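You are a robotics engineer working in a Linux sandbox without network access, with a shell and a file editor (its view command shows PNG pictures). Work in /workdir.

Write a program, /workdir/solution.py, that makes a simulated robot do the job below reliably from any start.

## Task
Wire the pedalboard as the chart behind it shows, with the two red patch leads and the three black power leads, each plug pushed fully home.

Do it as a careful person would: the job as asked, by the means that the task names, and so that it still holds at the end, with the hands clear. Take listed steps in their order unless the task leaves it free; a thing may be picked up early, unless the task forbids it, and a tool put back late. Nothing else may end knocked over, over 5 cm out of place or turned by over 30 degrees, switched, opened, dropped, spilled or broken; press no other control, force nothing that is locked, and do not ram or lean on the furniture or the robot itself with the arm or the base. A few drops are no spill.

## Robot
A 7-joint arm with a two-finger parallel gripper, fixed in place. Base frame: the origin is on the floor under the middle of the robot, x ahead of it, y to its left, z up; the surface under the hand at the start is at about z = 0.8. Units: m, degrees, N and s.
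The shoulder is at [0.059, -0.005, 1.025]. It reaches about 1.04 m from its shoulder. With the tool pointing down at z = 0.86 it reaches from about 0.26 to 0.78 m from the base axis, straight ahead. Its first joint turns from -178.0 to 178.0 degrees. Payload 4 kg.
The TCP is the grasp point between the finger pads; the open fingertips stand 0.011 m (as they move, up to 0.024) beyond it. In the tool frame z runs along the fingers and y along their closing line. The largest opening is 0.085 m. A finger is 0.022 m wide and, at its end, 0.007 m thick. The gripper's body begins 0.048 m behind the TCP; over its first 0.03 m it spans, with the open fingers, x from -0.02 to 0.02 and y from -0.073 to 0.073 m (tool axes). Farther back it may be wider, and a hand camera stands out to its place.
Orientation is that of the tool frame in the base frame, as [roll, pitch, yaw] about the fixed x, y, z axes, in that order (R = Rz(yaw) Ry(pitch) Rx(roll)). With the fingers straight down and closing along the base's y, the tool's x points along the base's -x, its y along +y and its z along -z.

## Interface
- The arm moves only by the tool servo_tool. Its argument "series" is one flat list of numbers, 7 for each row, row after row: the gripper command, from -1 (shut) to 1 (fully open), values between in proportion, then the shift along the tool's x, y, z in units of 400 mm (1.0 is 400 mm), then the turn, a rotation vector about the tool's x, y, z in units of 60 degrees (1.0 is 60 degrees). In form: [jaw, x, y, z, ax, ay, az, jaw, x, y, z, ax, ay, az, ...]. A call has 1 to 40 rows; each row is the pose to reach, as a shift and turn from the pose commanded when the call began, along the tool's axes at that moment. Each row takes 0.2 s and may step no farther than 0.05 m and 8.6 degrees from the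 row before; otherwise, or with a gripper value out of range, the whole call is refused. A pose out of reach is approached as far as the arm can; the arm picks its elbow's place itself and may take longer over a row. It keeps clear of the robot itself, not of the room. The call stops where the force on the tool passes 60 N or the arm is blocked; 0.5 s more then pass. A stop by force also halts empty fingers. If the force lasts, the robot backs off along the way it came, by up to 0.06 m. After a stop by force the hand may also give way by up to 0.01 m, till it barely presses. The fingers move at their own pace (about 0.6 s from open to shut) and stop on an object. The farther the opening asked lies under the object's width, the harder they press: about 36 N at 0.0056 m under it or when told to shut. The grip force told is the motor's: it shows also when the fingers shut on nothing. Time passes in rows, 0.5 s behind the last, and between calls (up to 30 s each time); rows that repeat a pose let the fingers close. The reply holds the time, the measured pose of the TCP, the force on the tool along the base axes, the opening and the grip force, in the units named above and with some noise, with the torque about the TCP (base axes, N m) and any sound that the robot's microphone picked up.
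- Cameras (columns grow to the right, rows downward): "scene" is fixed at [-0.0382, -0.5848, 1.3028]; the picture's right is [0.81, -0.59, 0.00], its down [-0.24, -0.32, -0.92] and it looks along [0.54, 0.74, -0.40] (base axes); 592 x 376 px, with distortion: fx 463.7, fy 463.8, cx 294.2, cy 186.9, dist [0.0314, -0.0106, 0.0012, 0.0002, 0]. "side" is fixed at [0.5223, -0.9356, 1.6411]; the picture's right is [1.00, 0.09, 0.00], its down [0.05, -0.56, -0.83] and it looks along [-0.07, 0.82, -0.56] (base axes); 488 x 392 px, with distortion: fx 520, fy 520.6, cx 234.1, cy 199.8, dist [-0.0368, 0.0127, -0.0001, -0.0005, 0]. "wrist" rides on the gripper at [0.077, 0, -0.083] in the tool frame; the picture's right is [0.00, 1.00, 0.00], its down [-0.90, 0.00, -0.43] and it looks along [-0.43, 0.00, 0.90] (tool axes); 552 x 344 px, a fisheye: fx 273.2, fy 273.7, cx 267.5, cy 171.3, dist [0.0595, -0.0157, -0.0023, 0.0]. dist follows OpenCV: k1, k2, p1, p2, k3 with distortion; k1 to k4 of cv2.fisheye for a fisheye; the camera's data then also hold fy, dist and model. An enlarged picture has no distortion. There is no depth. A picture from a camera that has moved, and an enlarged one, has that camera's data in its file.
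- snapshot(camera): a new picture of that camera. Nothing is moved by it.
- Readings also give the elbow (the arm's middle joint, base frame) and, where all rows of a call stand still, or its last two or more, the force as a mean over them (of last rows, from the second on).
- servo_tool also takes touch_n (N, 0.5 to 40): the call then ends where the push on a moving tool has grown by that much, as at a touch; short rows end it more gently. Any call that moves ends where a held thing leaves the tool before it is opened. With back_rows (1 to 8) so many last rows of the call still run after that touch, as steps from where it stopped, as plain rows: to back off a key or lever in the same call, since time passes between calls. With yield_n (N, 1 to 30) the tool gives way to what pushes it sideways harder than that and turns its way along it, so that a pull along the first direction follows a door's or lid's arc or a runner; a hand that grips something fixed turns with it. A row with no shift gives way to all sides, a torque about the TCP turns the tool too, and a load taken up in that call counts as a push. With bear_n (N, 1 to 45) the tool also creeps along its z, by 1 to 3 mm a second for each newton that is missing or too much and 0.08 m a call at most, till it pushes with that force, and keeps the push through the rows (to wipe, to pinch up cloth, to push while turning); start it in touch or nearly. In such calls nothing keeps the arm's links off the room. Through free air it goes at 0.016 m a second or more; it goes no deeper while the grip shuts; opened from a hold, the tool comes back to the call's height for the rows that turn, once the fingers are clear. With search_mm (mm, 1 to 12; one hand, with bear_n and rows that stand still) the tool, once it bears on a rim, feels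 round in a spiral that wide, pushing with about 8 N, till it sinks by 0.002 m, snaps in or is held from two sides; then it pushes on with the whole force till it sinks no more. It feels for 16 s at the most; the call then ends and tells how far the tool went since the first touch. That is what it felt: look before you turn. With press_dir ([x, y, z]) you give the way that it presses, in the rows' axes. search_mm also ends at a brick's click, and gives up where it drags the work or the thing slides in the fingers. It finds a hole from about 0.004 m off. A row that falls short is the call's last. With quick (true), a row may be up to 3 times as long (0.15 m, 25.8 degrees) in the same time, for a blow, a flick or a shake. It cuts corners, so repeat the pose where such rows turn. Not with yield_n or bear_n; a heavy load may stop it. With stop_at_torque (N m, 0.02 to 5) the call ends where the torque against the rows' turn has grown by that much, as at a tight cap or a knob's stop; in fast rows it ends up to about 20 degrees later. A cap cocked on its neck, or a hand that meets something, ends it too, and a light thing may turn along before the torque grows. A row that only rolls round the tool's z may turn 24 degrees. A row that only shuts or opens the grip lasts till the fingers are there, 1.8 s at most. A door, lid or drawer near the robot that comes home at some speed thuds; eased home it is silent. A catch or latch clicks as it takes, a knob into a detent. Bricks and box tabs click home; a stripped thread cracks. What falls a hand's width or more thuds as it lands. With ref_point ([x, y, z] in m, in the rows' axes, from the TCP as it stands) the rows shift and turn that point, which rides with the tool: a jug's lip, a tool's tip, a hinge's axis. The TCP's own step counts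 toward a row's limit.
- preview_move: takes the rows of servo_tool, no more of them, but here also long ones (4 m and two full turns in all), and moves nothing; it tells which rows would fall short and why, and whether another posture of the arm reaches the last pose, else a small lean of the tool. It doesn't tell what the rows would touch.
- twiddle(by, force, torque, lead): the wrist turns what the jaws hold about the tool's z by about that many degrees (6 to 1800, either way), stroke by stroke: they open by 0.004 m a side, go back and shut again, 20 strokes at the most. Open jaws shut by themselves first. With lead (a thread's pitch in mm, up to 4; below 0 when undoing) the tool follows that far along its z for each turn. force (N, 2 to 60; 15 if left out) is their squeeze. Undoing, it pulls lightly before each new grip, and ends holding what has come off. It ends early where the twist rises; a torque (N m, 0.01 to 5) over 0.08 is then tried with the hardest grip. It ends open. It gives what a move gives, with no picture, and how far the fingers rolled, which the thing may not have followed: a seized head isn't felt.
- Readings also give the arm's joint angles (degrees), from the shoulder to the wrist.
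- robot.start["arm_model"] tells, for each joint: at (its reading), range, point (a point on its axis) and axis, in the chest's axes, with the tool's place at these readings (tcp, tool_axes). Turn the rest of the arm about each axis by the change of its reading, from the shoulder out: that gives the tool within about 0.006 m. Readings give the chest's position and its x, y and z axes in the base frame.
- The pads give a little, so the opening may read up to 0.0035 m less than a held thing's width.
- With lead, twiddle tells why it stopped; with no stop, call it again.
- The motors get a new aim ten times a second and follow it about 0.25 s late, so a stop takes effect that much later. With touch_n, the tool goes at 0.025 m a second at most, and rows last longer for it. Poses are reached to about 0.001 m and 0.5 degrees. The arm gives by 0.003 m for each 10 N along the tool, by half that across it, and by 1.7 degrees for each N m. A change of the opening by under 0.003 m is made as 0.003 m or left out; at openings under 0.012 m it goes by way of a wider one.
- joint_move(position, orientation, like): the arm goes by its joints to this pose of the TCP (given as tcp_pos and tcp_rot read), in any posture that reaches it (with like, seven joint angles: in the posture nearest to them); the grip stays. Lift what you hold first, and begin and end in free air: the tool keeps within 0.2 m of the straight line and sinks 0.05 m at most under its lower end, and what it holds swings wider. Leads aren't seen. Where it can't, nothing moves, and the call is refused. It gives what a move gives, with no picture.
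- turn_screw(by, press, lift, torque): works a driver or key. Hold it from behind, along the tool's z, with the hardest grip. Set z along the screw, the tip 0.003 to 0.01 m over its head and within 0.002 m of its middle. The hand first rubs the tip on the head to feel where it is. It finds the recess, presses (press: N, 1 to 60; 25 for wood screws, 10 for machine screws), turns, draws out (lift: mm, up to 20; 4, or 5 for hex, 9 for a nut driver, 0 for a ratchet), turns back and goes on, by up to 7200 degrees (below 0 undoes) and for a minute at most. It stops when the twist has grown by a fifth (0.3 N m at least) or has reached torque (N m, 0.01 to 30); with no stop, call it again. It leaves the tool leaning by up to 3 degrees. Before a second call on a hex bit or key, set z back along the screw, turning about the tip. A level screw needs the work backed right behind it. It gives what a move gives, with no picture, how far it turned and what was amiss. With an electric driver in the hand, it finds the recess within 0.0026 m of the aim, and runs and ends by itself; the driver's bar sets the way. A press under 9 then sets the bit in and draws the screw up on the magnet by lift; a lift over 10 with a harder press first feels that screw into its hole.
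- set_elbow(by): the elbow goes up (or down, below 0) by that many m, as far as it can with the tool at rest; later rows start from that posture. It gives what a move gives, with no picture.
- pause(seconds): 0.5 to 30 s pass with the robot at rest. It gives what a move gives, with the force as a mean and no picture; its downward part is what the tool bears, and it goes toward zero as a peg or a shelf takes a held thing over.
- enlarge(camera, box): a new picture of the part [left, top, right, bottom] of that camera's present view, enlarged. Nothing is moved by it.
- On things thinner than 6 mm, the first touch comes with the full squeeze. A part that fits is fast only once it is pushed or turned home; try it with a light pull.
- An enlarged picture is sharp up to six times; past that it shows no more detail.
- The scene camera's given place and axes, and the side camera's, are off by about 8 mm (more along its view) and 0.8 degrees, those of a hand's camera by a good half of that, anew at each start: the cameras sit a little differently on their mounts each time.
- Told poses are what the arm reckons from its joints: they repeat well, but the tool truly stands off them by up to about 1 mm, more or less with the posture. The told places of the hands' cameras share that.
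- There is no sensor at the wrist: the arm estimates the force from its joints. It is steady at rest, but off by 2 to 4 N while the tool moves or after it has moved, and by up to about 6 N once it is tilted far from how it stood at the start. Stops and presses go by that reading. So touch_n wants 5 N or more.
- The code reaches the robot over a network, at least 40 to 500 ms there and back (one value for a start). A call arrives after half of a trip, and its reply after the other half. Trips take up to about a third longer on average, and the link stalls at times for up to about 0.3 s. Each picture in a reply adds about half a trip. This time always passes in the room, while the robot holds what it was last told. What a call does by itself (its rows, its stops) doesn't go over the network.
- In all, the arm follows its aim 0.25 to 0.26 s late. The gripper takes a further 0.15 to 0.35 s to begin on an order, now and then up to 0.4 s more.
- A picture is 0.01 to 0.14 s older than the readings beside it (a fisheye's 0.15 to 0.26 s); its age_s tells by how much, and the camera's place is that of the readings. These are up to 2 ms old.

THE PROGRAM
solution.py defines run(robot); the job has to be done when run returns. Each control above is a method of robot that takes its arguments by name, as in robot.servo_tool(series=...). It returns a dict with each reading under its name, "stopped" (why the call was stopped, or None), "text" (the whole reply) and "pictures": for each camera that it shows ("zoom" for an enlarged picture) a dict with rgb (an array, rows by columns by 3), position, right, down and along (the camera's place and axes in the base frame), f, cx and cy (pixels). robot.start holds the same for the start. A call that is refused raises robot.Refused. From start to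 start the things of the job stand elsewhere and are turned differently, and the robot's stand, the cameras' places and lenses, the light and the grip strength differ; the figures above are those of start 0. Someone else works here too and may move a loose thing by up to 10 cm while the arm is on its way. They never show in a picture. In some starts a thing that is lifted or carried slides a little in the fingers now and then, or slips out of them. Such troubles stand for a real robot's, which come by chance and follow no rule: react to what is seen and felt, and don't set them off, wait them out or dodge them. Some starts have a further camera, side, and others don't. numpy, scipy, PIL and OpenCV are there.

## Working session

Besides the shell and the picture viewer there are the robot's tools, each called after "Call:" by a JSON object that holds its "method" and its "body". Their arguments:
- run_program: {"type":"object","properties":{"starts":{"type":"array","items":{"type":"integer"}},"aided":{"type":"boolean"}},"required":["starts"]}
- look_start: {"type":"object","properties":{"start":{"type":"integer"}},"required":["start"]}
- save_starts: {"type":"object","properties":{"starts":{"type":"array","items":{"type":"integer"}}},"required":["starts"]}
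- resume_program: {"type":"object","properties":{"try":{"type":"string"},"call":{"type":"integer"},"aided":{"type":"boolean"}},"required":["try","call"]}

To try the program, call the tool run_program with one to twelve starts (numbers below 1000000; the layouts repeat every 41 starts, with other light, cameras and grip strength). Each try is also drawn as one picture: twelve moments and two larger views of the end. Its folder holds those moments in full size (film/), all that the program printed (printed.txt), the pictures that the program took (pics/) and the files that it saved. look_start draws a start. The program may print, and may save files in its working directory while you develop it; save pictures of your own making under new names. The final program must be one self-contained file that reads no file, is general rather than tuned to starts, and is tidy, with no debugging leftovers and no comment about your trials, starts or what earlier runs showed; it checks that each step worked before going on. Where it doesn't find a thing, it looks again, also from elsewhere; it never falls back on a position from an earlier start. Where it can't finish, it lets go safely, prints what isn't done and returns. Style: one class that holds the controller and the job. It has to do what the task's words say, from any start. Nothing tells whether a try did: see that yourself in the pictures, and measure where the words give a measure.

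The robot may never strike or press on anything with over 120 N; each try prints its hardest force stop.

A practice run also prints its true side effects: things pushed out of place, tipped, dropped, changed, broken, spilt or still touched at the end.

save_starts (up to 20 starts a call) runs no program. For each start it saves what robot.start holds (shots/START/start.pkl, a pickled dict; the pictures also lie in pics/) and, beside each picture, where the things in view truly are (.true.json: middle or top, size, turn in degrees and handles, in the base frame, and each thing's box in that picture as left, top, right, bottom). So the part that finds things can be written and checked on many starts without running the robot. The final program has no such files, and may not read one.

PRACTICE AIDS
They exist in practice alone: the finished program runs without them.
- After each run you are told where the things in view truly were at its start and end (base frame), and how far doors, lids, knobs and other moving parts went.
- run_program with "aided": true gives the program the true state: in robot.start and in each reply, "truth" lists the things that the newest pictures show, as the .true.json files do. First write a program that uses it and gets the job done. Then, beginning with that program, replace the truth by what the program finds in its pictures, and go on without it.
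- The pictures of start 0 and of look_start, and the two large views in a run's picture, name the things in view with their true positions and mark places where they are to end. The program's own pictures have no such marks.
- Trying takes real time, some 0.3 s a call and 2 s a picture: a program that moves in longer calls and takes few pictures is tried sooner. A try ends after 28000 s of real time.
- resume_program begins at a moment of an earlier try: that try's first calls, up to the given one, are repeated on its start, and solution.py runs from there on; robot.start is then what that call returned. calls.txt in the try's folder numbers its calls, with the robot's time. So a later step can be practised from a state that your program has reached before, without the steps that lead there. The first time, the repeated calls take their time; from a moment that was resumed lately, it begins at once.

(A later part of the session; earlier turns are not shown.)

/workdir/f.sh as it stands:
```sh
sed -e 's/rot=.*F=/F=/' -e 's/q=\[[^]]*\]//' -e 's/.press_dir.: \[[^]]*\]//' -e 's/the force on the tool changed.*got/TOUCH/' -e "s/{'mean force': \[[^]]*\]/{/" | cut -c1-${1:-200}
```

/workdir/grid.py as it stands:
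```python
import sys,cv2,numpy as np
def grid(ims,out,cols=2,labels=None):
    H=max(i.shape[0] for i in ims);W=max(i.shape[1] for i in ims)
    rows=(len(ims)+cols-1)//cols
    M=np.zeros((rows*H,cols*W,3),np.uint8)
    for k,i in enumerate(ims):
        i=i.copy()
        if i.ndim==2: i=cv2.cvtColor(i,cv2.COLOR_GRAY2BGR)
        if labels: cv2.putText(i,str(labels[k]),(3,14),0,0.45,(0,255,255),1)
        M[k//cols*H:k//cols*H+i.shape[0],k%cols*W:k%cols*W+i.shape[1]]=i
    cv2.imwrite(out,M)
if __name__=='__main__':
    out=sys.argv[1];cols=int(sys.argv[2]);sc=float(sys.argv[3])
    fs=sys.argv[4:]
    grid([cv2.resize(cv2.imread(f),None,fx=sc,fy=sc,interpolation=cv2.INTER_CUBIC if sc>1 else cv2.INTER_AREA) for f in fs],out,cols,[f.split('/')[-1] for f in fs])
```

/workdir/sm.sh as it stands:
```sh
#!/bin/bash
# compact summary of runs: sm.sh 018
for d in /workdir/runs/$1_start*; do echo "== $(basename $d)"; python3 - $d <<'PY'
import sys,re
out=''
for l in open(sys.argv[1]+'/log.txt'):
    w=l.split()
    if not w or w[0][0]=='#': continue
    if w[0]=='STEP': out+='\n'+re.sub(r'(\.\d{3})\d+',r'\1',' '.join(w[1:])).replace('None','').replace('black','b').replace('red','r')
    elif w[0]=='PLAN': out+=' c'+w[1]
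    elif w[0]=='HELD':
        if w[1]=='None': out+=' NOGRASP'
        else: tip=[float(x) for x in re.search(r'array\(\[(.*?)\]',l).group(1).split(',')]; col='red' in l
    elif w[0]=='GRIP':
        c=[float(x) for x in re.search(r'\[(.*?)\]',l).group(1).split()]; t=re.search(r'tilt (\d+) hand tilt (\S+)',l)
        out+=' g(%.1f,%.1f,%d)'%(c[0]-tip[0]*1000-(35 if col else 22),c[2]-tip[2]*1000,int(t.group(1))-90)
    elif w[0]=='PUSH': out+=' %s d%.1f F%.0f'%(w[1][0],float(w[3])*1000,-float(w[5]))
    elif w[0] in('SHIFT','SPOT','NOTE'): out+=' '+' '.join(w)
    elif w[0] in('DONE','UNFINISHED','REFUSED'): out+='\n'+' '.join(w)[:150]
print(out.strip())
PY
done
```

```bash
cd /workdir && ./sm.sh 019; grep COL runs/019_start3/log.txt | tr '\n' ' '; grep -B2 '^GRIP' runs/019_start3/log.txt | grep '#' | cut -c1-150 | sed -n 1,7p
```

```text
== 019_start16
1 r [-0.054 -0.088] 76 -> 9 0.011 c0.35 g(0.4,0.0,0) g(1.0,0.2,0) T d29.9 F16
2 r [-0.143 -0.003] 66 -> 5  c0.89 g(0.8,-1.3,2) g(1.3,-1.5,1) T d29.3 F10
3 b [-0.141 0.081] 96 -> 7  c0.20 g(-0.6,0.5,0) g(0.9,-0.6,0) T d9.6 F13
4 b [-0.206 0.133] 96 -> 4  c0.00 g(0.3,0.5,0) g(0.8,-0.7,0) T d9.9 F13
5 r [-0.045 0.129] -109 -> 2 -0.011 c0.73 g(1.3,-0.1,0) g(1.6,0.1,0) T d32.2 F18
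6 r [-0.148 0.04 ] -64 -> 3  c0.02 g(0.4,0.7,-6) g(0.9,0.9,1) T d29.6 F13
7 b [-0.161 0.271] -97 -> 6  c0.00 g(0.3,0.4,0) g(2.4,-0.3,0) T d11.3 F16
8 b [-0.072 0.209] 33 -> 1  c0.44 g(0.6,-1.7,-16) g(0.9,-2.5,1) T d10.5 F15
9 b [-0.132 -0.176] 106 -> 8  c0.07 g(-1.3,0.5,0) g(0.5,-0.2,0) T d10.1 F18
10 b [-0.027 -0.127] 7 -> 10  c10.33 SHIFT len 0.024 cost 0.20 [-0.0731 -0.1325] SPOT [-0.085 -0.22 ] -39
11 b [-0.084 -0.22 ] -45 -> 10  c0.01 g(1.3,0.9,-12) g(1.6,1.0,2) T d10.4 F16
DONE 342
== 019_start17
1 r [-0.045 -0.003] 71 -> 9 0.011 c0.45 NOGRASP SHIFT len 0.030 cost 0.25 [-0.0631 -0.0552] SPOT [-0.085 -0.065] 71
2 r [-0.097 0.132] -83 -> 3 0.285 c0.12 g(1.4,0.2,0) g(0.7,0.2,0) T d30.9 F17
3 r [-0.091 0.276] 54 -> 2  c1.22 SHIFT len 0.060 cost 0.50 [-0.1429 0.2067] SPOT [-0.15 0.28] 69
4 r [-0.152 0.278] 78 -> 2  c0.01 g(0.4,-0.1,0) g(1.2,-0.5,0) T d30.5 F16
5 b [-0.113 0.208] -92 -> 6  c0.00 g(1.5,0.5,0) g(0.7,-0.2,0) T d10.7 F13
6 b [-0.021 0.174] 20 -> 1  c13.92 SHIFT len 0.024 cost 0.20 [-0.0665 0.1577] SPOT [-0.085 0.235] 60
7 b [-0.02 0.18] 27 -> 1  c13.46 SHIFT len 0.054 cost 0.50 [-0.0857 0.1441] SPOT [-0.085 0.22 ] 58
8 b [-0.04 0.148] 6 -> 1  c11.29 SHIFT len 0.012 cost 0.20 [-0.0723 0.1469] SPOT [-0.085 0.22 ] 58
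9 b [-0.079 0.21 ] 71 -> 1  c0.04 g(-0.1,1.1,-19) g(0.5,0.8,2) T d7.2 F14
10 b [-0.125 0.099] 97 -> 7  c0.08 g(0.3,0.7,0) g(0.2,0.1,0) T d9.4 F14
11 b [-0.197 0.122] 111 -> 4  c0.64 g(0.4,0.6,0) g(-0.1,-0.2,0) T d8.0 F13
12 r [-0.101 -0.057] 59 -> 5 -0.135 c2.50 SHIFT len 0.012 cost 0.10 [-0.1219 -0.0912] SPOT [-0.14 -0.065] 59
13 r [-0.137 -0.06 ] 66 -> 5 -0.135 c0.00 g(0.7,0.1,0) g(0.8,-0.3,0) T d29.5 F18
14 r [-0.113 -0.11 ] -58 -> 9  c0.00 g(1.2,0.0,0) g(1.3,0.4,0) T d31.0 F18
15 b [-0.205 -0.183] 108 -> 10  c4.18 SHIFT len 0.012 cost 0.11 [-0.1935 -0.2154] SPOT [-0.165 -0.185] 108
16 b [-0.163 -0.184] 107 -> 10  c0.00 g(0.8,-0.5,0) g(0.4,-0.5,0) T d9.6 F17
17 b [-0.229 -0.163] 117 -> 8  c0.25 g(0.2,0.4,0) g(-0.1,-0.8,0) T d10.9 F17 NOTE moved [ 0.6 -2.8 0.8] NOTE located [-1.4 2.3 -0.5]
DONE 482
== 019_start2
1 r [-0.076 0.044] -99 -> 9 0.011 c0.11 g(-0.1,0.1,0) g(1.5,0.1,0) T d31.6 F23 NOTE located [-0.2 0.1 -0. ]
2 r [-0.13 -0.009] 59 -> 5  c1.48 SHIFT len 0.018 cost 0.15 [-0.1503 -0.0469] SPOT [-0.085 0.025] 52
3 r [-0.086 0.017] 57 -> 5  c0.00 g(2.1,0.0,-1) g(1.7,-0.1,-1) T d31.7 F21 NOTE located [0.1 0.1 0.1]
4 r [-0.083 -0.092] 81 -> 2 -0.011 c0.24 g(1.6,0.4,-2) g(1.3,-0.3,2) T d33.2 F24 NOTE located [ 0.6 1. -0.3]
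5 r [-0.126 -0.071] -72 -> 3  c1.65 SHIFT len 0.048 cost 1.34 [-0.1482 -0.0003] SPOT [-0.085 -0.07 ] -57
6 r [-0.126 -0.071] -72 -> 3  c1.64 SHIFT len 0.162 cost 1.46 [-0.192 0.1054] SPOT [-0.085 -0.085] -59 NOTE moved [-3.5 -9.1 3. ] NOTE located [-2. -2.4 -0.2]
7 r [-0.048 -0.055] -56 -> 3  c0.61 g(1.0,-2.8,-14) g(2.4,-3.2,2) F d74.1 F14 NOTE moved [-37.8 -65.9 15.5] NOTE located [-1.2 -8.3 -2.2]
UNFINISHED a plug could not be taken [9, 5, 2]
== 019_start23
1 r [-0.052 0.025] 56 -> 9 0.011 c0.24 g(0.1,0.0,0) g(0.5,-0.5,0) T d30.4 F17
2 r [-0.137 0.016] 69 -> 5  c0.08 g(-0.4,0.4,-1) g(-0.4,0.7,2) T d30.3 F21 NOTE located [0.1 0. 0. ]
3 r [-0.092 0.173] -100 -> 3 0.285 c0.09 g(2.0,-0.1,0) g(1.6,-2.9,8) F d11.3 F26 NOTE located [ 0.2 0.1 -0. ]
4 r [-0.077 0.173] -42 -> 3 0.285 c0.18 g(2.1,0.0,-1) g(1.7,0.3,-1) T d32.0 F14
5 r [-0.123 0.293] 41 -> 2  c2.41 SHIFT len 0.024 cost 0.21 [-0.1547 0.2568] SPOT [-0.16 0.28] 73
6 r [-0.161 0.265] 83 -> 2  c0.00 g(0.3,0.0,0) g(0.0,-0.1,0) T d29.7 F16
7 b [-0.169 0.015] 116 -> 7  c0.02 g(-0.0,0.4,0) g(0.1,-0.3,0) T d9.9 F10
8 b [-0.215 0.003] 105 -> 4  c0.00 g(-0.3,0.5,0) g(-1.0,-1.0,2) T d9.0 F14
9 b [-0.15 -0.163] 103 -> 10  c0.00 g(-0.3,0.5,0) g(-0.9,-0.4,0) T d9.5 F12
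10 b [-0.209 -0.149] 104 -> 8  c0.00 g(-0.6,0.5,0) g(-0.9,0.4,0) T d9.6 F14
11 b [-0.234 0.297] -132 -> 6  c0.09 NOGRASP SHIFT len 0.018 cost 0.15 [-0.2055 0.324 ] SPOT [-0.19 0.295] -132
12 b [-0.234 0.297] -133 -> 6  c0.09 NOGRASP SHIFT len 0.042 cost 0.36 [-0.1889 0.3431] SPOT [-0.19 0.275] -133
13 b [-0.233 0.297] -133 -> 6  c0.09 NOGRASP SHIFT len 0.066 cost 0.57 [-0.1747 0.3624] SPOT [-0.19 0.27] -133
14 b [-0.204 0.276] -116 -> 6  c0.18 g(1.5,0.5,0) g(1.1,-0.2,0) T d11.5 F14
15 b [-0.049 0.155] -3 -> 1  SHIFT len 0.024 cost 1.80 [-0.0952 0.1553] SPOT [-0.09 0.215] 59
16 b [-0.055 0.176] 12 -> 1  c0.51 NOGRASP SHIFT len 0.036 cost 1.70 [-0.1101 0.1625] SPOT [-0.095 0.215] 60
UNFINISHED a plug could not be taken [9, 5, 3, 2, 7, 4, 10, 8, 6]
== 019_start3
1 r [-0.089 0.089] -121 -> 3 0.285 c0.02 g(1.1,0.0,0) g(0.7,-0.2,0) T d29.1 F13
2 r [-0.113 0.259] 50 -> 2  c0.88 SHIFT len 0.084 cost 0.71 [-0.173 0.1658] SPOT [-0.175 0.3 ] 80
3 r [-0.128 0.276] 71 -> 2  c0.23 g(0.0,-0.2,0) g(0.7,0.1,0) T d29.6 F17
4 r [-0.101 -0.055] 104 -> 5 -0.135 c0.31 g(-0.2,0.0,0) g(-1.0,0.4,0) T d29.0 F16
5 r [-0.139 -0.108] -63 -> 9  c0.00 g(1.7,0.2,0) g(2.4,-0.1,0) T d32.0 F17
6 b [-0.155 -0.002] 61 -> 7  c0.70 g(0.5,0.5,0) g(0.7,-0.5,0) T d10.1 F17
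7 b [-0.193 0.039] 90 -> 4  c0.23 g(-0.7,0.5,0) g(-0.3,-0.3,0) T d9.1 F10
8 b [-0.193 0.224] -125 -> 6  c0.03 g(0.6,0.5,0) g(0.6,0.2,0) T d10.2 F17
9 b [-0.027 0.16 ] -10 -> 1  SHIFT len 0.132 cost 1.22 [-0.1605 0.1266] SPOT [-0.085 0.225] 59
10 b [-0.079 0.209] 49 -> 1  c0.14 g(0.6,-0.1,-23) g(0.6,-0.1,-4) T d9.5 F14
11 b [-0.125 -0.196] 91 -> 8  c0.73 SHIFT len 0.012 cost 0.10 [-0.125 -0.2299] SPOT [-0.155 -0.17 ] 91
12 b [-0.076 -0.193] 81 -> 10  c0.13 g(-0.1,0.5,0) g(-0.1,-0.3,0) T d9.6 F17
13 b [-0.161 -0.118] 80 -> 8  c0.22 g(-0.1,0.5,0) g(0.0,-0.1,0) T d9.0 F14
DONE 384
== 019_start9
1 r [-0.08 0.049] 106 -> 5 -0.135 c0.29 g(1.7,-0.1,0) g(1.8,-0.2,0) T d33.1 F17
2 r [-0.123 -0.133] -56 -> 9  c0.18 g(0.1,0.3,-1) g(-0.3,0.1,2) T d31.1 F21 NOTE located [0.1 0.2 0.1]
3 b [-0.086 -0.063] 78 -> 10  c0.05 g(0.9,1.4,0) g(1.3,1.0,4) T d11.6 F16
4 b [-0.134 -0.05 ] 89 -> 8  c0.91 SHIFT len 0.024 cost 2.40 [-0.1349 -0.0927] SPOT [-0.085 -0.075] 39
5 b [-0.136 -0.05 ] 93 -> 8  c1.07 g(1.5,-0.5,-1) g(1.7,-0.3,-1) T d12.6 F14
6 b [-0.127 0.112] 95 -> 7  c0.03 g(2.0,0.5,0) g(2.1,0.0,0) T d12.2 F14
7 b [-0.178 0.138] 86 -> 4  c0.13 g(1.5,0.5,0) g(1.7,-0.2,0) T d12.5 F15
8 r [-0.047 0.195] -96 -> 2 -0.011 c0.47 NOGRASP SHIFT len 0.060 cost 0.50 [-0.0406 0.2829] SPOT [-0.085 0.125] -96
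9 r [-0.089 0.124] -94 -> 2 -0.011 c0.09 g(0.9,0.1,0) g(0.5,-0.4,0) T d32.0 F18
10 r [-0.014 0.165] -22 -> 3  c14.08 SHIFT len 0.096 cost 0.80 [-0.1262 0.208 ] SPOT [-0.085 0.29 ] 38
11 r [-0.08 0.291] 49 -> 3  c0.00 g(0.8,0.0,0) g(1.3,0.3,0) T d32.2 F17
12 b [-0.128 0.309] -82 -> 1  c0.00 g(-0.8,-0.4,0) g(-0.5,0.3,1) T d10.7 F13
13 b [-0.232 0.185] -125 -> 6  c0.59 g(0.5,0.4,0) g(0.9,-0.2,0) T d11.4 F13
DONE 394
COL None COL [10.9 14.6 -0.7] COL [-0.4  6.1 -3.1] COL [-0.1  5.9 -3.1] COL [ 1.   6.  -3.2] COL [-0.   6.1 -2.7] COL [ 0.4  6.  -3.3] COL [ 0.4  5.8 -3. ] COL [ 1.4  4.9 -2.5] COL [ 0.2  4.7 -2.7] COL [ 0.8  4.7 -2.7] COL [ 1.4  5.1 -2.7] COL [-0.5  5.3 -2.9] COL [ 0.3  4.9 -2.6] COL [ 0.8  5.6 -2.6] COL [ 1.6  5.5 -2.8]   #39 enlarge {'camera': 'wrist', 'box': [169, 238, 355, 258]} ['stopped', 'text', '2.79 times; it has an f, cx and cy of its own', 'truth', 'pictures
  #46 t130.7 servo5  b=[-0.0671  0.1059  0.0677] rot=[-179.9, 0.0, -178.9] F=[0.3, 0.7, -0.8] op=0.014 q=[ -14   46  -61  100 -134  -62  -62]  {'mean 
  #47 enlarge {'camera': 'wrist', 'box': [169, 238, 355, 258]} ['stopped', 'text', '2.79 times; it has an f, cx and cy of its own', 'truth', 'pictures
  #92 enlarge {'camera': 'wrist', 'box': [169, 238, 355, 258]} ['stopped', 'text', '2.79 times; it has an f, cx and cy of its own', 'truth', 'pictures
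  #96 t252.3 servo5  b=[-0.0665  0.1688  0.0683] rot=[-180.0, 0.1, -178.7] F=[0.5, 1.1, -0.8] op=0.0136 q=[  -4   47  -58   95 -136  -64  -66]  {'mean
  #97 enlarge {'camera': 'wrist', 'box': [169, 238, 355, 258]} ['stopped', 'text', '2.79 times; it has an f, cx and cy of its own', 'truth', 'pictures
  #121 enlarge {'camera': 'wrist', 'box': [169, 238, 355, 258]} ['stopped', 'text', '2.79 times; it has an f, cx and cy of its own', 'truth', 'picture
```

```bash
cd /workdir && awk '/^STEP 5/,0' runs/019_start2/log.txt | grep -v "enlarge\|snapshot\|^PLUGS" | ./f.sh 170 | awk 'NR>=6 && NR<=34 || /HOLE/,/PUSH/' | head -50; echo; awk '/^STEP 11/,/^PLUGS 12/' runs/019_start23/log.txt | grep -v "enlarge\|snapshot\|^PLUGS" | sed -e 's/F=.*q=/q=/' | cut -c1-260 | head -8;  python3 grid.py tmp/g.png 2 0.6 runs/019_start2/v0[5678].png runs/019_start23/v1[57].png
```

```text
SHIFT len 0.048 cost 1.34 [-0.1482 -0.0003]
SPOT [-0.085 -0.07 ] -57
  #186 t376.7 servo7  b=[-0.1485 -0.0004  0.1302] F=[-0.3, 1.5, 0.4] op=0.0172   {}
  #187 t381.6 servo21 {'touch_n': 10} b=[-0.1478 -0.0001  0.0323] F=[-1.0, 1.2, 0.7] op=0.0172   
  #188 t383.7 servo9 {'touch_n': 6} b=[-0.1475 -0.0004  0.0283] F=[-0.1, -0.1, 2.8] op=0.0172  stopped in row 8: TOUCH"}
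  #189 t385.4 servo5  b=[-0.1475 -0.0004  0.0283] F=[-0.1, -0.1, 2.7] op=0.0172   {}
  #190 t388.0 servo10  b=[-0.1475 -0.0003  0.1298] F=[-1.8, 0.1, 0.6] op=0.0172   {}
  #191 t391.4 servo14  b=[-0.1203 -0.0002  0.3098] F=[-1.6, -0.2, -0.6] op=0.0852   {}
  #192 t392.3 joint0  b=[-0.1203 -0.0002  0.3099] F=[-1.4, -0.1, -0.5] op=0.0852   
COL [-0.  -1.2 -3.1]
STEP 6 red [-0.126 -0.071] -72 -> 3 None
  #197 t398.9 servo14  b=[-0.126  -0.0717  0.2005] F=[-0.8, -0.1, 2.2] op=0.0204   {}
  #198 t400.9 servo7  b=[-0.153  -0.1167  0.1302] F=[-1.4, -0.1, 1.3] op=0.0204   {}
  #200 t403.0 servo6  b=[-0.0777 -0.0924  0.1299] F=[-0.8, 0.4, 1.1] op=0.0204   {}
PLAN 1.64
SHIFT len 0.162 cost 1.46 [-0.192   0.1054]
SPOT [-0.085 -0.085] -59
  #202 t406.0 servo10  b=[-0.1921  0.1046  0.1295] F=[-0.4, 2.5, 0.2] op=0.0164   {}
  #203 t410.8 servo21 {'touch_n': 10} b=[-0.191   0.1057  0.0325] F=[-1.0, -0.6, 1.0] op=0.0164   
  #204 t413.5 servo10 {'touch_n': 6} b=[-0.1914  0.1057  0.0249] F=[0.2, -1.0, 2.2] op=0.0164   
  #205 t415.1 servo2  b=[-0.191   0.1058  0.025 ] F=[0.2, 0.7, 1.8] op=0.0044   {}
  #206 t416.9 servo6 {'touch_n': 9.0} b=[-0.1903  0.1251  0.0391] F=[0.8, 0.4, -0.2] op=0.0044   
  #207 t422.7 servo27 {'touch_n': 9.0} b=[-0.1865  0.1259  0.1513] F=[2.5, 5.3, -3.2] op=0.0044  stopped in row 25: TOUCH"}
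  #208 t425.8 servo12 {'touch_n': 9.0} b=[-0.1822  0.0766  0.1514] F=[1.9, 8.5, -4.7] op=0.0044   
  #209 t431.6 servo26 {'touch_n': 8} b=[-0.1859  0.0732  0.0296] F=[-2.4, 0.9, 4.9] op=0.0044   
  #210 t433.4 servo2  b=[-0.1859  0.0728  0.0296] F=[-1.8, 1.1, -0.7] op=0.0172   {}
  #211 t436.1 servo10  b=[-0.1857  0.0731  0.1275] F=[-0.2, 0.6, -1.4] op=0.0172   {}
  #212 t439.1 servo12  b=[-0.1203  0.0001  0.3103] F=[-0.3, 0.1, 0.3] op=0.0848   {}
  #213 t440.0 joint0  b=[-0.1203  0.0003  0.3102] F=[0.1, 0.1, -0.2] op=0.0848   
COL [ -5.5 -11.4  -0. ]
NOTE moved [-3.5 -9.1  3. ]
  #215 t443.1 servo11  b=[-0.0851  0.2145  0.1402] F=[-0.7, -0.1, 2.3] op=0.0848   {}
  #217 t445.6 servo8  b=[-0.0848  0.0902  0.1402] F=[-0.5, 0.1, -0.6] op=0.0848   {}
  #219 t448.1 servo8  b=[-0.0857 -0.0622  0.1395] F=[-0.6, -0.4, 1.6] op=0.0848   {}
  #221 t450.6 servo8  b=[-0.0851 -0.215   0.1394] F=[-1.5, 1.5, 0.1] op=0.0848   {}
NOTE located [-2.  -2.4 -0.2]
  #223 t453.7 servo11  b=[-0.1201  0.0003  0.3103] F=[1.0, -0.4, 0.9] op=0.0848   {}
  #224 t454.6 joint0  b=[-0.1202  0.0001  0.3102] F=[0.4, -0.3, 0.7] op=0.0848   
COL [-0.  -1.1 -3.1]
STEP 7 red [-0.048 -0.055] -56 -> 3 None
  #229 t460.8 servo12  b=[-0.0471 -0.0551  0.2004] F=[-0.9, 1.3, 1.7] op=0.0208   {}
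  #230 t462.8 servo7  b=[-0.0607 -0.1064  0.1298] F=[-1.6, 0.4, 0.6] op=0.0208   {}
  #232 t465.0 servo6  b=[ 0.0054 -0.0611  0.1299] F=[-3.4, 0.1, 0.9] op=0.0208   {}
PLAN 0.61
GRASP err (array([ 0.4,  0.8, -2.7]), 76) sup 0.67 raw [  0.0052 -15.6446] cost 0.61 pose [-15.6446  12.    ] op 0.024
  #234 t467.5 servo7  b=[-0.0565 -0.0521  0.13  ] F=[0.1, 0.7, 0.7] op=0.0241   {}
  #235 t472.1 servo20 {'touch_n': 10} b=[-0.0563 -0.0525  0.0393] F=[0.2, -1.1, 2.0] op=0.0241   
  #236 t474.6 servo9 {'touch_n': 6} b=[-0.0567 -0.0523  0.0317] F=[-0.6, 0.0, 3.0] op=0.0241   
  #237 t476.0 servo2  b=[-0.0569 -0.0526  0.0315] F=[0.6, -0.3, 2.5] op=0.014   {}
HELD namespace(colour='red', tip=array([-0.0528,  0.    ,  0.0196]), lean=0, opening=0.014, taken_at=array([  0.4561,   0.2796,   0.8315,  -5.4   , -15.6   ,  12.1   ]))

STEP 11 black [-0.234  0.297] -132 -> 6 None
  #342 t717.9 servo22  b=[-0.2307  0.2908  0.2018] rot=[179.8, 0.2, 51.1] q=[  21   10  -24  105 -175  -66 -175]  {'out of reach, approached as far as the arm can': 'row 18 (row 18: joint 5, 7 at its end (1 is at the shoulder); short by 0.007 m and 3.0 degrees
  #343 t718.6 servo7  b=[-0.2329  0.2903  0.1977] rot=[179.9, 0.3, 51.1] q=[  21   10  -24  106 -175  -65 -176]  {'out of reach, approached as far as the arm can': 'row 1 (row 1: joint 5, 7 at its end (1 is at the shoulder); short by 0.026 m and 1.0 degrees)'}
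  #345 t720.8 servo7  b=[-0.2274  0.2447  0.1298] rot=[180.0, -0.3, 48.4] q=[  16   12  -21  118 -174  -51 -172]  {'mean force': [1.99, 0.47, -0.84]}
PLAN 0.09
GRASP err (array([ 2. ,  0.9, -0.5]), 90) sup 0.66 raw [-0.0025 -1.5993] cost 0.09 pose [0. 0.] op 0.020999999999999998
  #347 t721.8 servo6  b=[-0.2286  0.269   0.1296] rot=[180.0, -0.2, 47.8] q=[  24   13  -17  116 -175  -51 -176]  {'out of reach, approached as far as the arm can': 'row 1 (row 1: joint 5, 7 at its end (1 is at the shoulder); short by 0.005 m and 0.0 degrees)'
HELD None
```

View /workdir/tmp/g.png

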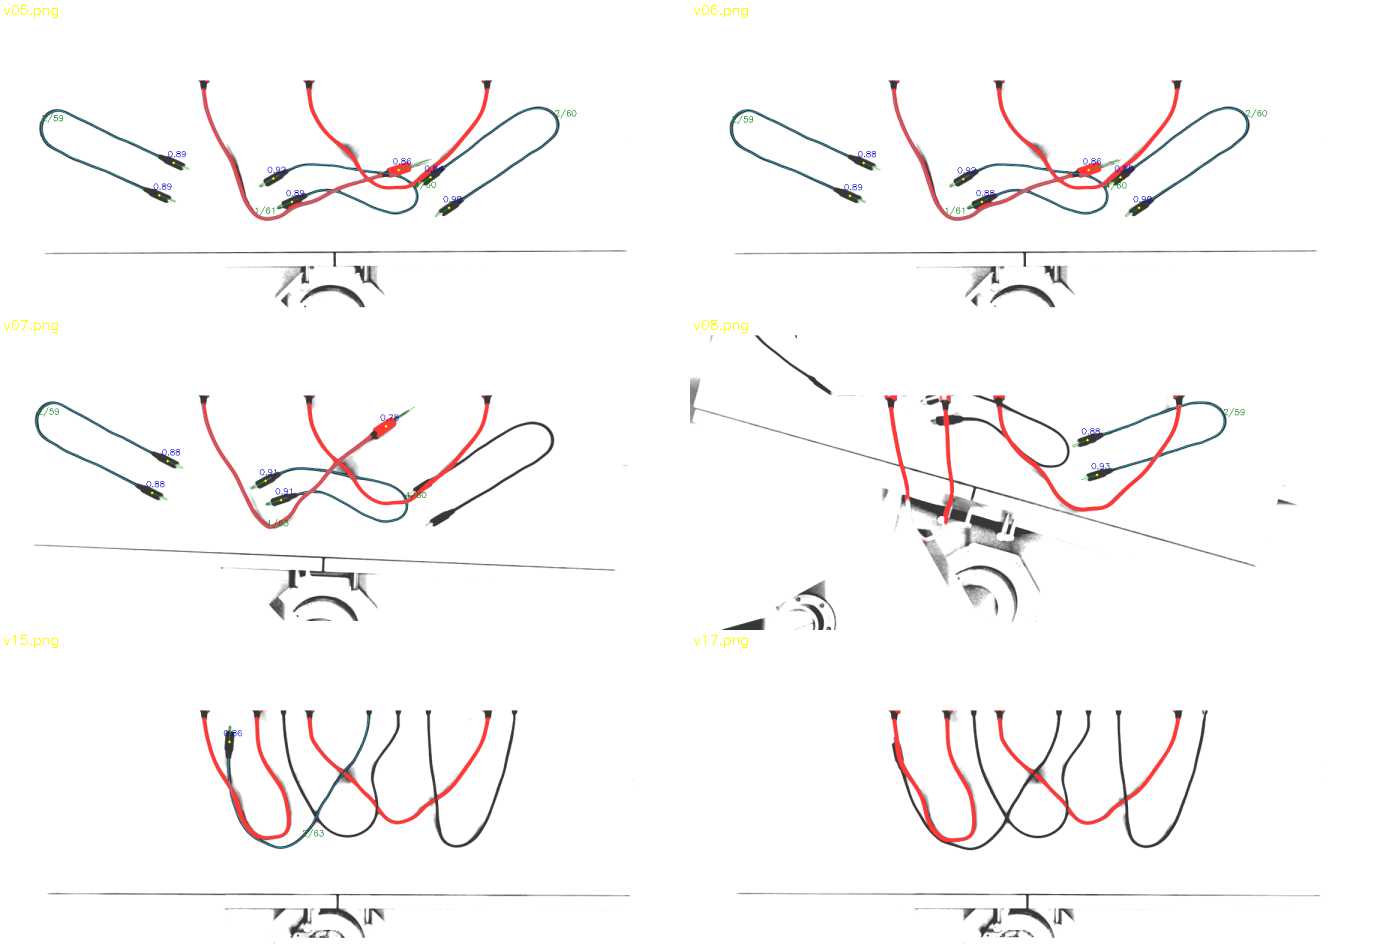

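```bash
cd /workdir && awk '/^STEP 7/,0' runs/019_start2/log.txt | awk '/HOLE/,/^COL/' | ./f.sh 150 | head -12; echo; awk '/^STEP 3/,/^STEP 4/' runs/019_start23/log.txt | awk '/^HELD/,/PUSH/' | ./f.sh 150 | cut -c1-130; grep -h heard runs/019*/log.txt | grep -o "'heard': '[^']*'" | sort | uniq -c; grep -h '^HOLE' runs/019*/log.txt | tr -d '[]' | awk '{a+=$2;b+=$3;c+=$4;aa+=$2*$2;bb+=$3*$3;cc+=$4*$4;n++; if($2==0&&$3==0&&$4==0)z++} END{print n,z,a/n,b/n,c/n,sqrt(aa/n),sqrt(bb/n),sqrt(cc/n)}'
```

```text
HOLE [-0.5  1.  -0.2]
  #244 t495.1 servo5  b=[-0.0594  0.1066  0.0686] F=[-2.6, -0.9, 1.6] op=0.0137   {}
  #245 t497.2 servo18 {'touch_n': 5} b=[-0.051   0.1067  0.0685] F=[-1.2, -0.4, -0.2] op=0.0137  stopped in row 7: TOUCH"}
  #246 t499.5 servo8 {'bear_n': 11, } b=[-0.0401  0.1064  0.0673] F=[-1.9, -4.9, -0.3] op=0.0137   {}
  #247 t502.6 servo12 {'bear_n': 14, } b=[-0.0331  0.1059  0.0671] F=[-9.6, -10.4, -0.7] op=0.0137   {}
  #248 t505.7 servo12 {'bear_n': 17, } b=[-0.0287  0.1064  0.0672] F=[-10.7, -13.0, -2.8] op=0.0137   {}
  #249 t508.7 servo12 {'bear_n': 21, } b=[-0.014   0.1084  0.0668] F=[-13.8, -11.8, 0.7] op=0.0137   {}
  #250 t511.7 servo12 {'bear_n': 26, } b=[0.0217 0.1117 0.0668] F=[-15.2, -5.3, -1.7] op=0.0148   {}
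PUSH False depth 0.0741 F -14.2
  #251 t519.7 servo36  b=[-0.06    0.097   0.0673] F=[10.9, 8.1, -6.1] op=0.0144   {}
  #252 t521.9 servo8  b=[-0.0641  0.0987  0.1301] F=[3.9, 4.7, -16.7] op=0.0152   {}
  #253 t523.3 servo32 {'touch_n': 9.0} b=[-0.0645  0.0928  0.135 ] F=[3.7, -2.5, -8.8] op=0.0152  stopped in row 4: TOUCH"}

HELD namespace(colour='red', tip=array([-0.0465,  0.    ,  0.0187]), lean=0, opening=0.014, taken_at=array([  0.46  ,   0.1113,   
  #112 enlarge {'camera': 'wrist', 'box': [172, 245, 352, 265]} ['stopped', 'text', '2.87 times; it has an f, cx and cy of its own
GRIP 39 inhand true centre [-9.5 -0.3 18.6] tilt 90 hand tilt 0.1
  #113 t228.0 servo12 {'touch_n': 9.0} b=[-0.0933  0.1732  0.1301] F=[1.3, -1.3, -3.8] op=0.014   
  #114 t234.4 servo15 {'touch_n': 9.0} b=[-0.0936  0.172   0.2702] F=[2.7, -1.0, -4.6] op=0.0137   
  #115 t240.5 servo15 {'touch_n': 9.0} b=[-0.1004  0.286   0.3398] F=[0.1, -3.3, -1.4] op=0.0137   
  #116 t244.1 servo8 {'touch_n': 9.0} b=[-0.1007  0.2859  0.27  ] F=[0.6, 1.3, 2.2] op=0.0137   
  #117 t254.1 servo25 {'touch_n': 9.0} b=[-0.0668  0.1058  0.1291] F=[3.0, -1.0, -1.2] op=0.0137   
  #118 t257.5 servo14 {'touch_n': 10} b=[-0.0669  0.1063  0.0676] F=[1.2, -2.0, -1.5] op=0.0137   
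  #119 t259.1 servo5  b=[-0.0668  0.1062  0.0678] F=[1.2, -2.0, -1.5] op=0.0137   {}
  #120 enlarge {'camera': 'wrist', 'box': [172, 245, 352, 265]} ['stopped', 'text', '2.87 times; it has an f, cx and cy of its own
GRIP 40 inhand true centre [-9.9  0.1 15.8] tilt 98 hand tilt -0.0
HOLE [-0.5  0.3 -0.2]
  #121 t260.8 servo5  b=[-0.0527  0.1056  0.0674] F=[1.4, -1.4, -2.5] op=0.0137   {}
  #122 t262.8 servo18 {'touch_n': 5} b=[-0.0442  0.106   0.0669] F=[1.0, -1.3, -2.8] op=0.0137  stopped in row 7: TOUCH"}
  #123 t265.0 servo8 {'bear_n': 11, } b=[-0.044   0.1058  0.067 ] F=[-10.8, -2.0, 0.5] op=0.0137   {}
  #124 t272.6 servo3 {'bear_n': 10, , 'search_mm': 4} b=[-0.0354  0.1066  0.0627] F=[-0.7, 0.0, -2.2] op=0.0137  stopped in row 3:
  #125 t275.5 servo12 {'bear_n': 14, } b=[-0.0343  0.1067  0.0631] F=[-13.8, -0.6, 2.6] op=0.0137   {}
  #126 t278.5 servo12 {'bear_n': 17, } b=[-0.0343  0.1067  0.0631] F=[-16.9, -0.7, 3.3] op=0.0137   {}
  #127 t281.5 servo12 {'bear_n': 21, } b=[-0.0342  0.1067  0.0631] F=[-21.2, 0.0, 4.2] op=0.0137   {}
  #128 t284.5 servo12 {'bear_n': 26, } b=[-0.0338  0.1067  0.0632] F=[-26.2, -0.3, 5.7] op=0.0137   {}
PUSH False depth 0.0113 F -26.2
     52 'heard': 'snap'
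54 1 -0.451852 0.216667 -0.175926 0.574779 0.4946 0.219004
```

```bash
cd /workdir && ls && wc -l src/*.py && cat build.sh sm.sh f.sh ed.py && cat src/00_head.py src/10_motion.py
```

```text
__pycache__
ba0.py
build.sh
d1.py
d2.py
d3.py
d4.py
d5.py
devbase.py
devdraw.py
devlog.py
ed.py
f.sh
geo.py
grid.py
kin.py
mont.py
off.py
pics
ring.py
runs
shots
show.sh
showp.py
sm.sh
solution.py
src
start0
t_chart.py
t_coarse.py
t_det.py
t_edge.py
t_grip.py
t_grip0.py
t_grip1.py
t_mos.py
tmp
vis.py
   76 src/00_head.py
  131 src/10_motion.py
   86 src/20_camera.py
  146 src/30_board.py
   55 src/40_chart.py
  266 src/50_leads.py
  151 src/60_grasp.py
   77 src/65_shift.py
   58 src/67_inhand.py
   75 src/70_insert.py
  142 src/80_job.py
 1263 total
#!/bin/bash
# usage: build.sh [dev file]
cd /workdir
cat src/[0-9]*.py > solution.py
if [ -n "$1" ]; then cat devlog.py "$1" >> solution.py; else cat src/tail.py >> solution.py; fi
python3 -m py_compile solution.py && wc -l solution.py
#!/bin/bash
# compact summary of runs: sm.sh 018
for d in /workdir/runs/$1_start*; do echo "== $(basename $d)"; python3 - $d <<'PY'
import sys,re
out=''
for l in open(sys.argv[1]+'/log.txt'):
    w=l.split()
    if not w or w[0][0]=='#': continue
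    if w[0]=='STEP': out+='\n'+re.sub(r'(\.\d{3})\d+',r'\1',' '.join(w[1:])).replace('None','').replace('black','b').replace('red','r')
    elif w[0]=='PLAN': out+=' c'+w[1]
    elif w[0]=='HELD':
        if w[1]=='None': out+=' NOGRASP'
        else: tip=[float(x) for x in re.search(r'array\(\[(.*?)\]',l).group(1).split(',')]; col='red' in l
    elif w[0]=='GRIP':
        c=[float(x) for x in re.search(r'\[(.*?)\]',l).group(1).split()]; t=re.search(r'tilt (\d+) hand tilt (\S+)',l)
        out+=' g(%.1f,%.1f,%d)'%(c[0]-tip[0]*1000-(35 if col else 22),c[2]-tip[2]*1000,int(t.group(1))-90)
    elif w[0]=='PUSH': out+=' %s d%.1f F%.0f'%(w[1][0],float(w[3])*1000,-float(w[5]))
    elif w[0] in('SHIFT','SPOT','NOTE'): out+=' '+' '.join(w)
    elif w[0] in('DONE','UNFINISHED','REFUSED'): out+='\n'+' '.join(w)[:150]
print(out.strip())
PY
done
sed -e 's/rot=.*F=/F=/' -e 's/q=\[[^]]*\]//' -e 's/.press_dir.: \[[^]]*\]//' -e 's/the force on the tool changed.*got/TOUCH/' -e "s/{'mean force': \[[^]]*\]/{/" | cut -c1-${1:-200}
def sub(f,a,b,n=1):
    f='/workdir/'+f; s=open(f).read(); assert a in s,('missing',a); assert n==0 or s.count(a)==n,(s.count(a),a); open(f,'w').write(s.replace(a,b))
def method(f,name,new):
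    """replace the method `name` (with decorators) by new text"""
    import re
    f='/workdir/'+f; s=open(f).read()
    m=re.search(r'(    @staticmethod\n)?    def '+name+r'\(.*?(?=\n    (def |@|# ---)|\Z)',s,re.S); assert m,name
    new=new.strip('\n')+'\n' if new.strip() else ''
    rest=s[m.end():]
    if not rest: rest='\n'
    if not new: rest=rest[1:]
    open(f,'w').write(s[:m.start()]+new+rest)
"""Wires a pedalboard as the chart behind it shows.

Lengths are in metres and angles in degrees. A pose is [x, y, z, heading, tilt, roll] in the base
frame: heading is the way a held plug points (the hand camera rides behind it), tilt swings the
fingers toward the heading and roll turns them about it. The board frame has its origin on the table
under the middle of the socket faces, x into the pedals and y to the left.
"""
from itertools import combinations, permutations, product
from types import SimpleNamespace

import cv2
import numpy as np
from scipy.optimize import least_squares
from scipy.spatial.transform import Rotation

FINGERS_DOWN = np.diag([-1.0, 1.0, -1.0])
UP = np.array([0.0, 0.0, 1.0])

# The pedalboard, from left to right.
SOCKET_NAMES = ['TUNER IN', 'TUNER 9V', 'TUNER OUT', 'DRIVE IN', 'DRIVE 9V', 'DRIVE OUT',
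                'POWER 1', 'POWER 2', 'POWER 3', 'ECHO IN', 'ECHO 9V', 'ECHO OUT']
SOCKET_Y = np.array([0.2302, 0.1995, 0.1688, 0.1057, 0.0750, 0.0443,
                     -0.0274, -0.0622, -0.0970, -0.1688, -0.1995, -0.2302])
SOCKET_COLOUR = ['red', 'black', 'red'] * 2 + ['black'] * 3 + ['red', 'black', 'red']
SOCKET_HEIGHT = 0.049
BOARD_HALF_LENGTH = 0.265
PEDALS_HALF_LENGTH = 0.252
BOARD_DEPTH = 0.12
TABLE_DEPTH = 0.235
TABLE_HALF_LENGTH = 0.375
WALL_X = 0.16

# The plugs: lengths from the tip backward, the diameters, and the rim of the matching socket.
PLUGS = {
    'red': SimpleNamespace(shaft=0.030, body=0.030, boot=0.010, width=0.014, boot_widths=(0.0084, 0.0060),
                           cable=0.005, rim=0.0037, grip=0.047, grip_shifts=(0, 0.003, 0.006), bow=0.17),
    'black': SimpleNamespace(shaft=0.0095, body=0.0245, boot=0.010, width=0.011, boot_widths=(0.0084, 0.0060),
                             cable=0.0036, rim=0.0032, grip=0.028, grip_shifts=(0, -0.003, 0.003), bow=0.12),
}

CABLE_LENGTH = 0.345
FULL_OPENING = 0.085
FINGER_REACH = 0.0242
ARM_REACH = 0.728
WRIST_TO_TCP = 0.3095
TRAVEL_HEIGHT = 0.13
STANDOFF = 0.02
PULL_LIMIT = 9.0


class Unfinished(Exception):
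    """The job can't be carried on."""


class PedalboardWiring:
    """The controller and the job."""

    def __init__(self, robot):
        self.robot = robot
        self.pose = np.zeros(6)
        self.note(robot.start)
        self.aim = self.pose
        self.jaw = 1.0
        self.table = 0.8
        self.board = None
        self.wrist = robot.start['pictures']['wrist']
        self.wrist_place = self.axes.T @ (np.array(self.wrist['position']) - self.pose[:3])
        self.wrist_axes = self.axes.T @ self.camera_axes(self.wrist)
        self.wrist_error = np.zeros(6)
        self.board_look = None
        self.board_in_doubt = False
        self.chart = []
        self.filled = {}
        self.remembered = []
        self.bad_spots = []

    # ------------------------------------------------------------------ moving

    @staticmethod
    def rotation(pose):
        angles = [pose[3], -pose[4], pose[5]]
        return Rotation.from_euler('ZYX', angles, degrees=True).as_matrix() @ FINGERS_DOWN

    @staticmethod
    def direction(heading):
        return np.array([np.cos(np.radians(heading)), np.sin(np.radians(heading)), 0.0])

    @staticmethod
    def wrap(angle, middle=0.0):
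        return (angle - middle + 180.0) % 360.0 - 180.0 + middle

    def note(self, reply):
        """Takes the readings of a reply over."""
        self.reading = reply
        self.axes = Rotation.from_euler('xyz', reply['tcp_rot'], degrees=True).as_matrix()
        yaw, pitch, roll = Rotation.from_matrix(self.axes @ FINGERS_DOWN).as_euler('ZYX', degrees=True)
        self.pose = np.array([*reply['tcp_pos'], self.wrap(yaw, self.pose[3]), -pitch, roll])

    def servo(self, poses, **options):
        """One call of the servo, with a row for each pose."""
        series, axes = [], self.rotation(self.aim)
        for pose in poses:
            shift = axes.T @ (pose[:3] - self.aim[:3])
            turn = Rotation.from_matrix(axes.T @ self.rotation(pose)).as_rotvec(degrees=True)
            series += [self.jaw, *(shift / 0.4), *(turn / 60.0)]
        reply = self.robot.servo_tool(series=[float(value) for value in series], **options)
        self.pose[3] = (self.pose[3] + poses[-1][3]) / 2
        self.note(reply)
        # The commanded pose isn't told. After a free move it lies between the one asked and the one reached.
        free = not reply['stopped'] and np.linalg.norm(self.pose[:3] - poses[-1][:3]) < 0.002
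        self.aim = 0.6 * poses[-1] + 0.4 * self.pose if free else self.pose
        return reply

    def move(self, *waypoints, step=0.04, turn=7.5, **options):
        """Goes through the waypoints in straight lines and tells whether it arrived."""
        poses, last = [], self.aim
        for waypoint in waypoints:
            change = np.asarray(waypoint, float) - last
            count = max(1, int(np.ceil(max(np.linalg.norm(change[:3]) / step,
                                           np.linalg.norm(change[3:]) / turn))))
            poses += [last + change * (k + 1) / count for k in range(count)]
            last = poses[-1]
        poses += [last] * (1 if options else 4)
        while poses:
            count = 1
            while count < min(40, len(poses)) and abs(poses[count][3] - self.pose[3]) < 150:
                count += 1
            part, poses = poses[:count], poses[count:]
            reply = self.servo(part, **options)
            if reply['stopped'] or not self.is_at(part[-1]):
                return False
        return True

    def is_at(self, pose):
        return (np.linalg.norm(self.pose[:3] - pose[:3]) < 0.006
                and np.abs(self.pose[3:] - pose[3:]).max() < 3.0)

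    def set_opening(self, opening):
        """Sets the opening that the next move asks for."""
        self.jaw = float(np.clip(2 * opening / FULL_OPENING - 1, -1, 1))

    def tool_for(self, joints):
        """The tool's position and axes at the given joint angles."""
        model = self.robot.start['arm_model']
        turn, shift = np.eye(3), np.zeros(3)
        for axis, point, at, angle in zip(model['axis'], model['point'], model['at'], joints):
            step = Rotation.from_rotvec(np.multiply(axis, angle - at), degrees=True).as_matrix()
            shift = shift + turn @ (point - step @ point)
            turn = turn @ step
        position = turn @ model['tcp'] + shift + self.robot.start['chest position']
        return position, turn @ np.transpose(model['tool_axes'])

    def take_posture(self, joints, pose=None):
        """Goes by the joints to a posture, or to a pose in the posture nearest to it."""
        position, axes = self.tool_for(joints) if pose is None else (pose[:3], self.rotation(pose))
        try:
            reply = self.robot.joint_move(
                position=[float(value) for value in position],
                orientation=Rotation.from_matrix(axes).as_euler('xyz', degrees=True).tolist(),
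                like=[float(angle) for angle in joints])
        except self.robot.Refused:
            return False
        self.pose[3] = self.board[2]
        self.note(reply)
        self.aim = self.pose
        return not reply['stopped'] and np.linalg.norm(self.pose[:3] - position) < 0.02

    def bearing(self, point):
        """The way to a point as seen from the arm's first joint."""
        offset = point[:2] - self.shoulder()[:2]
        return np.degrees(np.arctan2(offset[1], offset[0]))

    def shoulder(self):
        points, chest = self.robot.start['arm_model']['point'], self.robot.start['chest position']
        return np.array([points[0][0], points[0][1], points[1][2]]) + chest

    def turn_wrist_over(self):
        """Brings the camera behind the fingers, with the hand raised toward the chart."""
        bearing = self.bearing(self.to_base([0, 0, 0]))
        joints = self.reading['joint angles']
        folded = [bearing, -18, 0, 126, 0, 20, np.clip(joints[6], -150, 150)]
        if not self.take_posture(folded):
            self.take_posture(np.add(joints, folded) / 2)
            self.take_posture(folded)
        if not self.take_posture([bearing, -20, 0, 122, -165, -16, -14]):
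            raise Unfinished('the wrist could not be turned over')

    def take_working_posture(self, pose):
        """Goes to a pose with the elbow on the right, where the hand can turn far both ways."""
        joints = [self.bearing(pose) - 48, 26, -72, 91, -155, -81, -26]
        if not self.take_posture(joints, pose):
            if not (self.take_posture(joints) and self.move(pose)):
                raise Unfinished('the arm could not take its working posture')

    def to_base(self, point, board=None):
        """Board coordinates to base coordinates."""
        x, y, heading = self.board if board is None else board
        turn = Rotation.from_euler('z', heading, degrees=True).as_matrix()
        return np.asarray(point, float) @ turn.T + [x, y, self.table]

    def to_board(self, point):
        turn = Rotation.from_euler('z', self.board[2], degrees=True).as_matrix()
        return (np.asarray(point, float)[..., :3] - [*self.board[:2], self.table]) @ turn

    def board_pose(self, x, y, height, heading=0.0, tilt=0.0):
        return np.array([*self.to_base([x, y, height]), self.board[2] + heading, tilt, 0.0])
```

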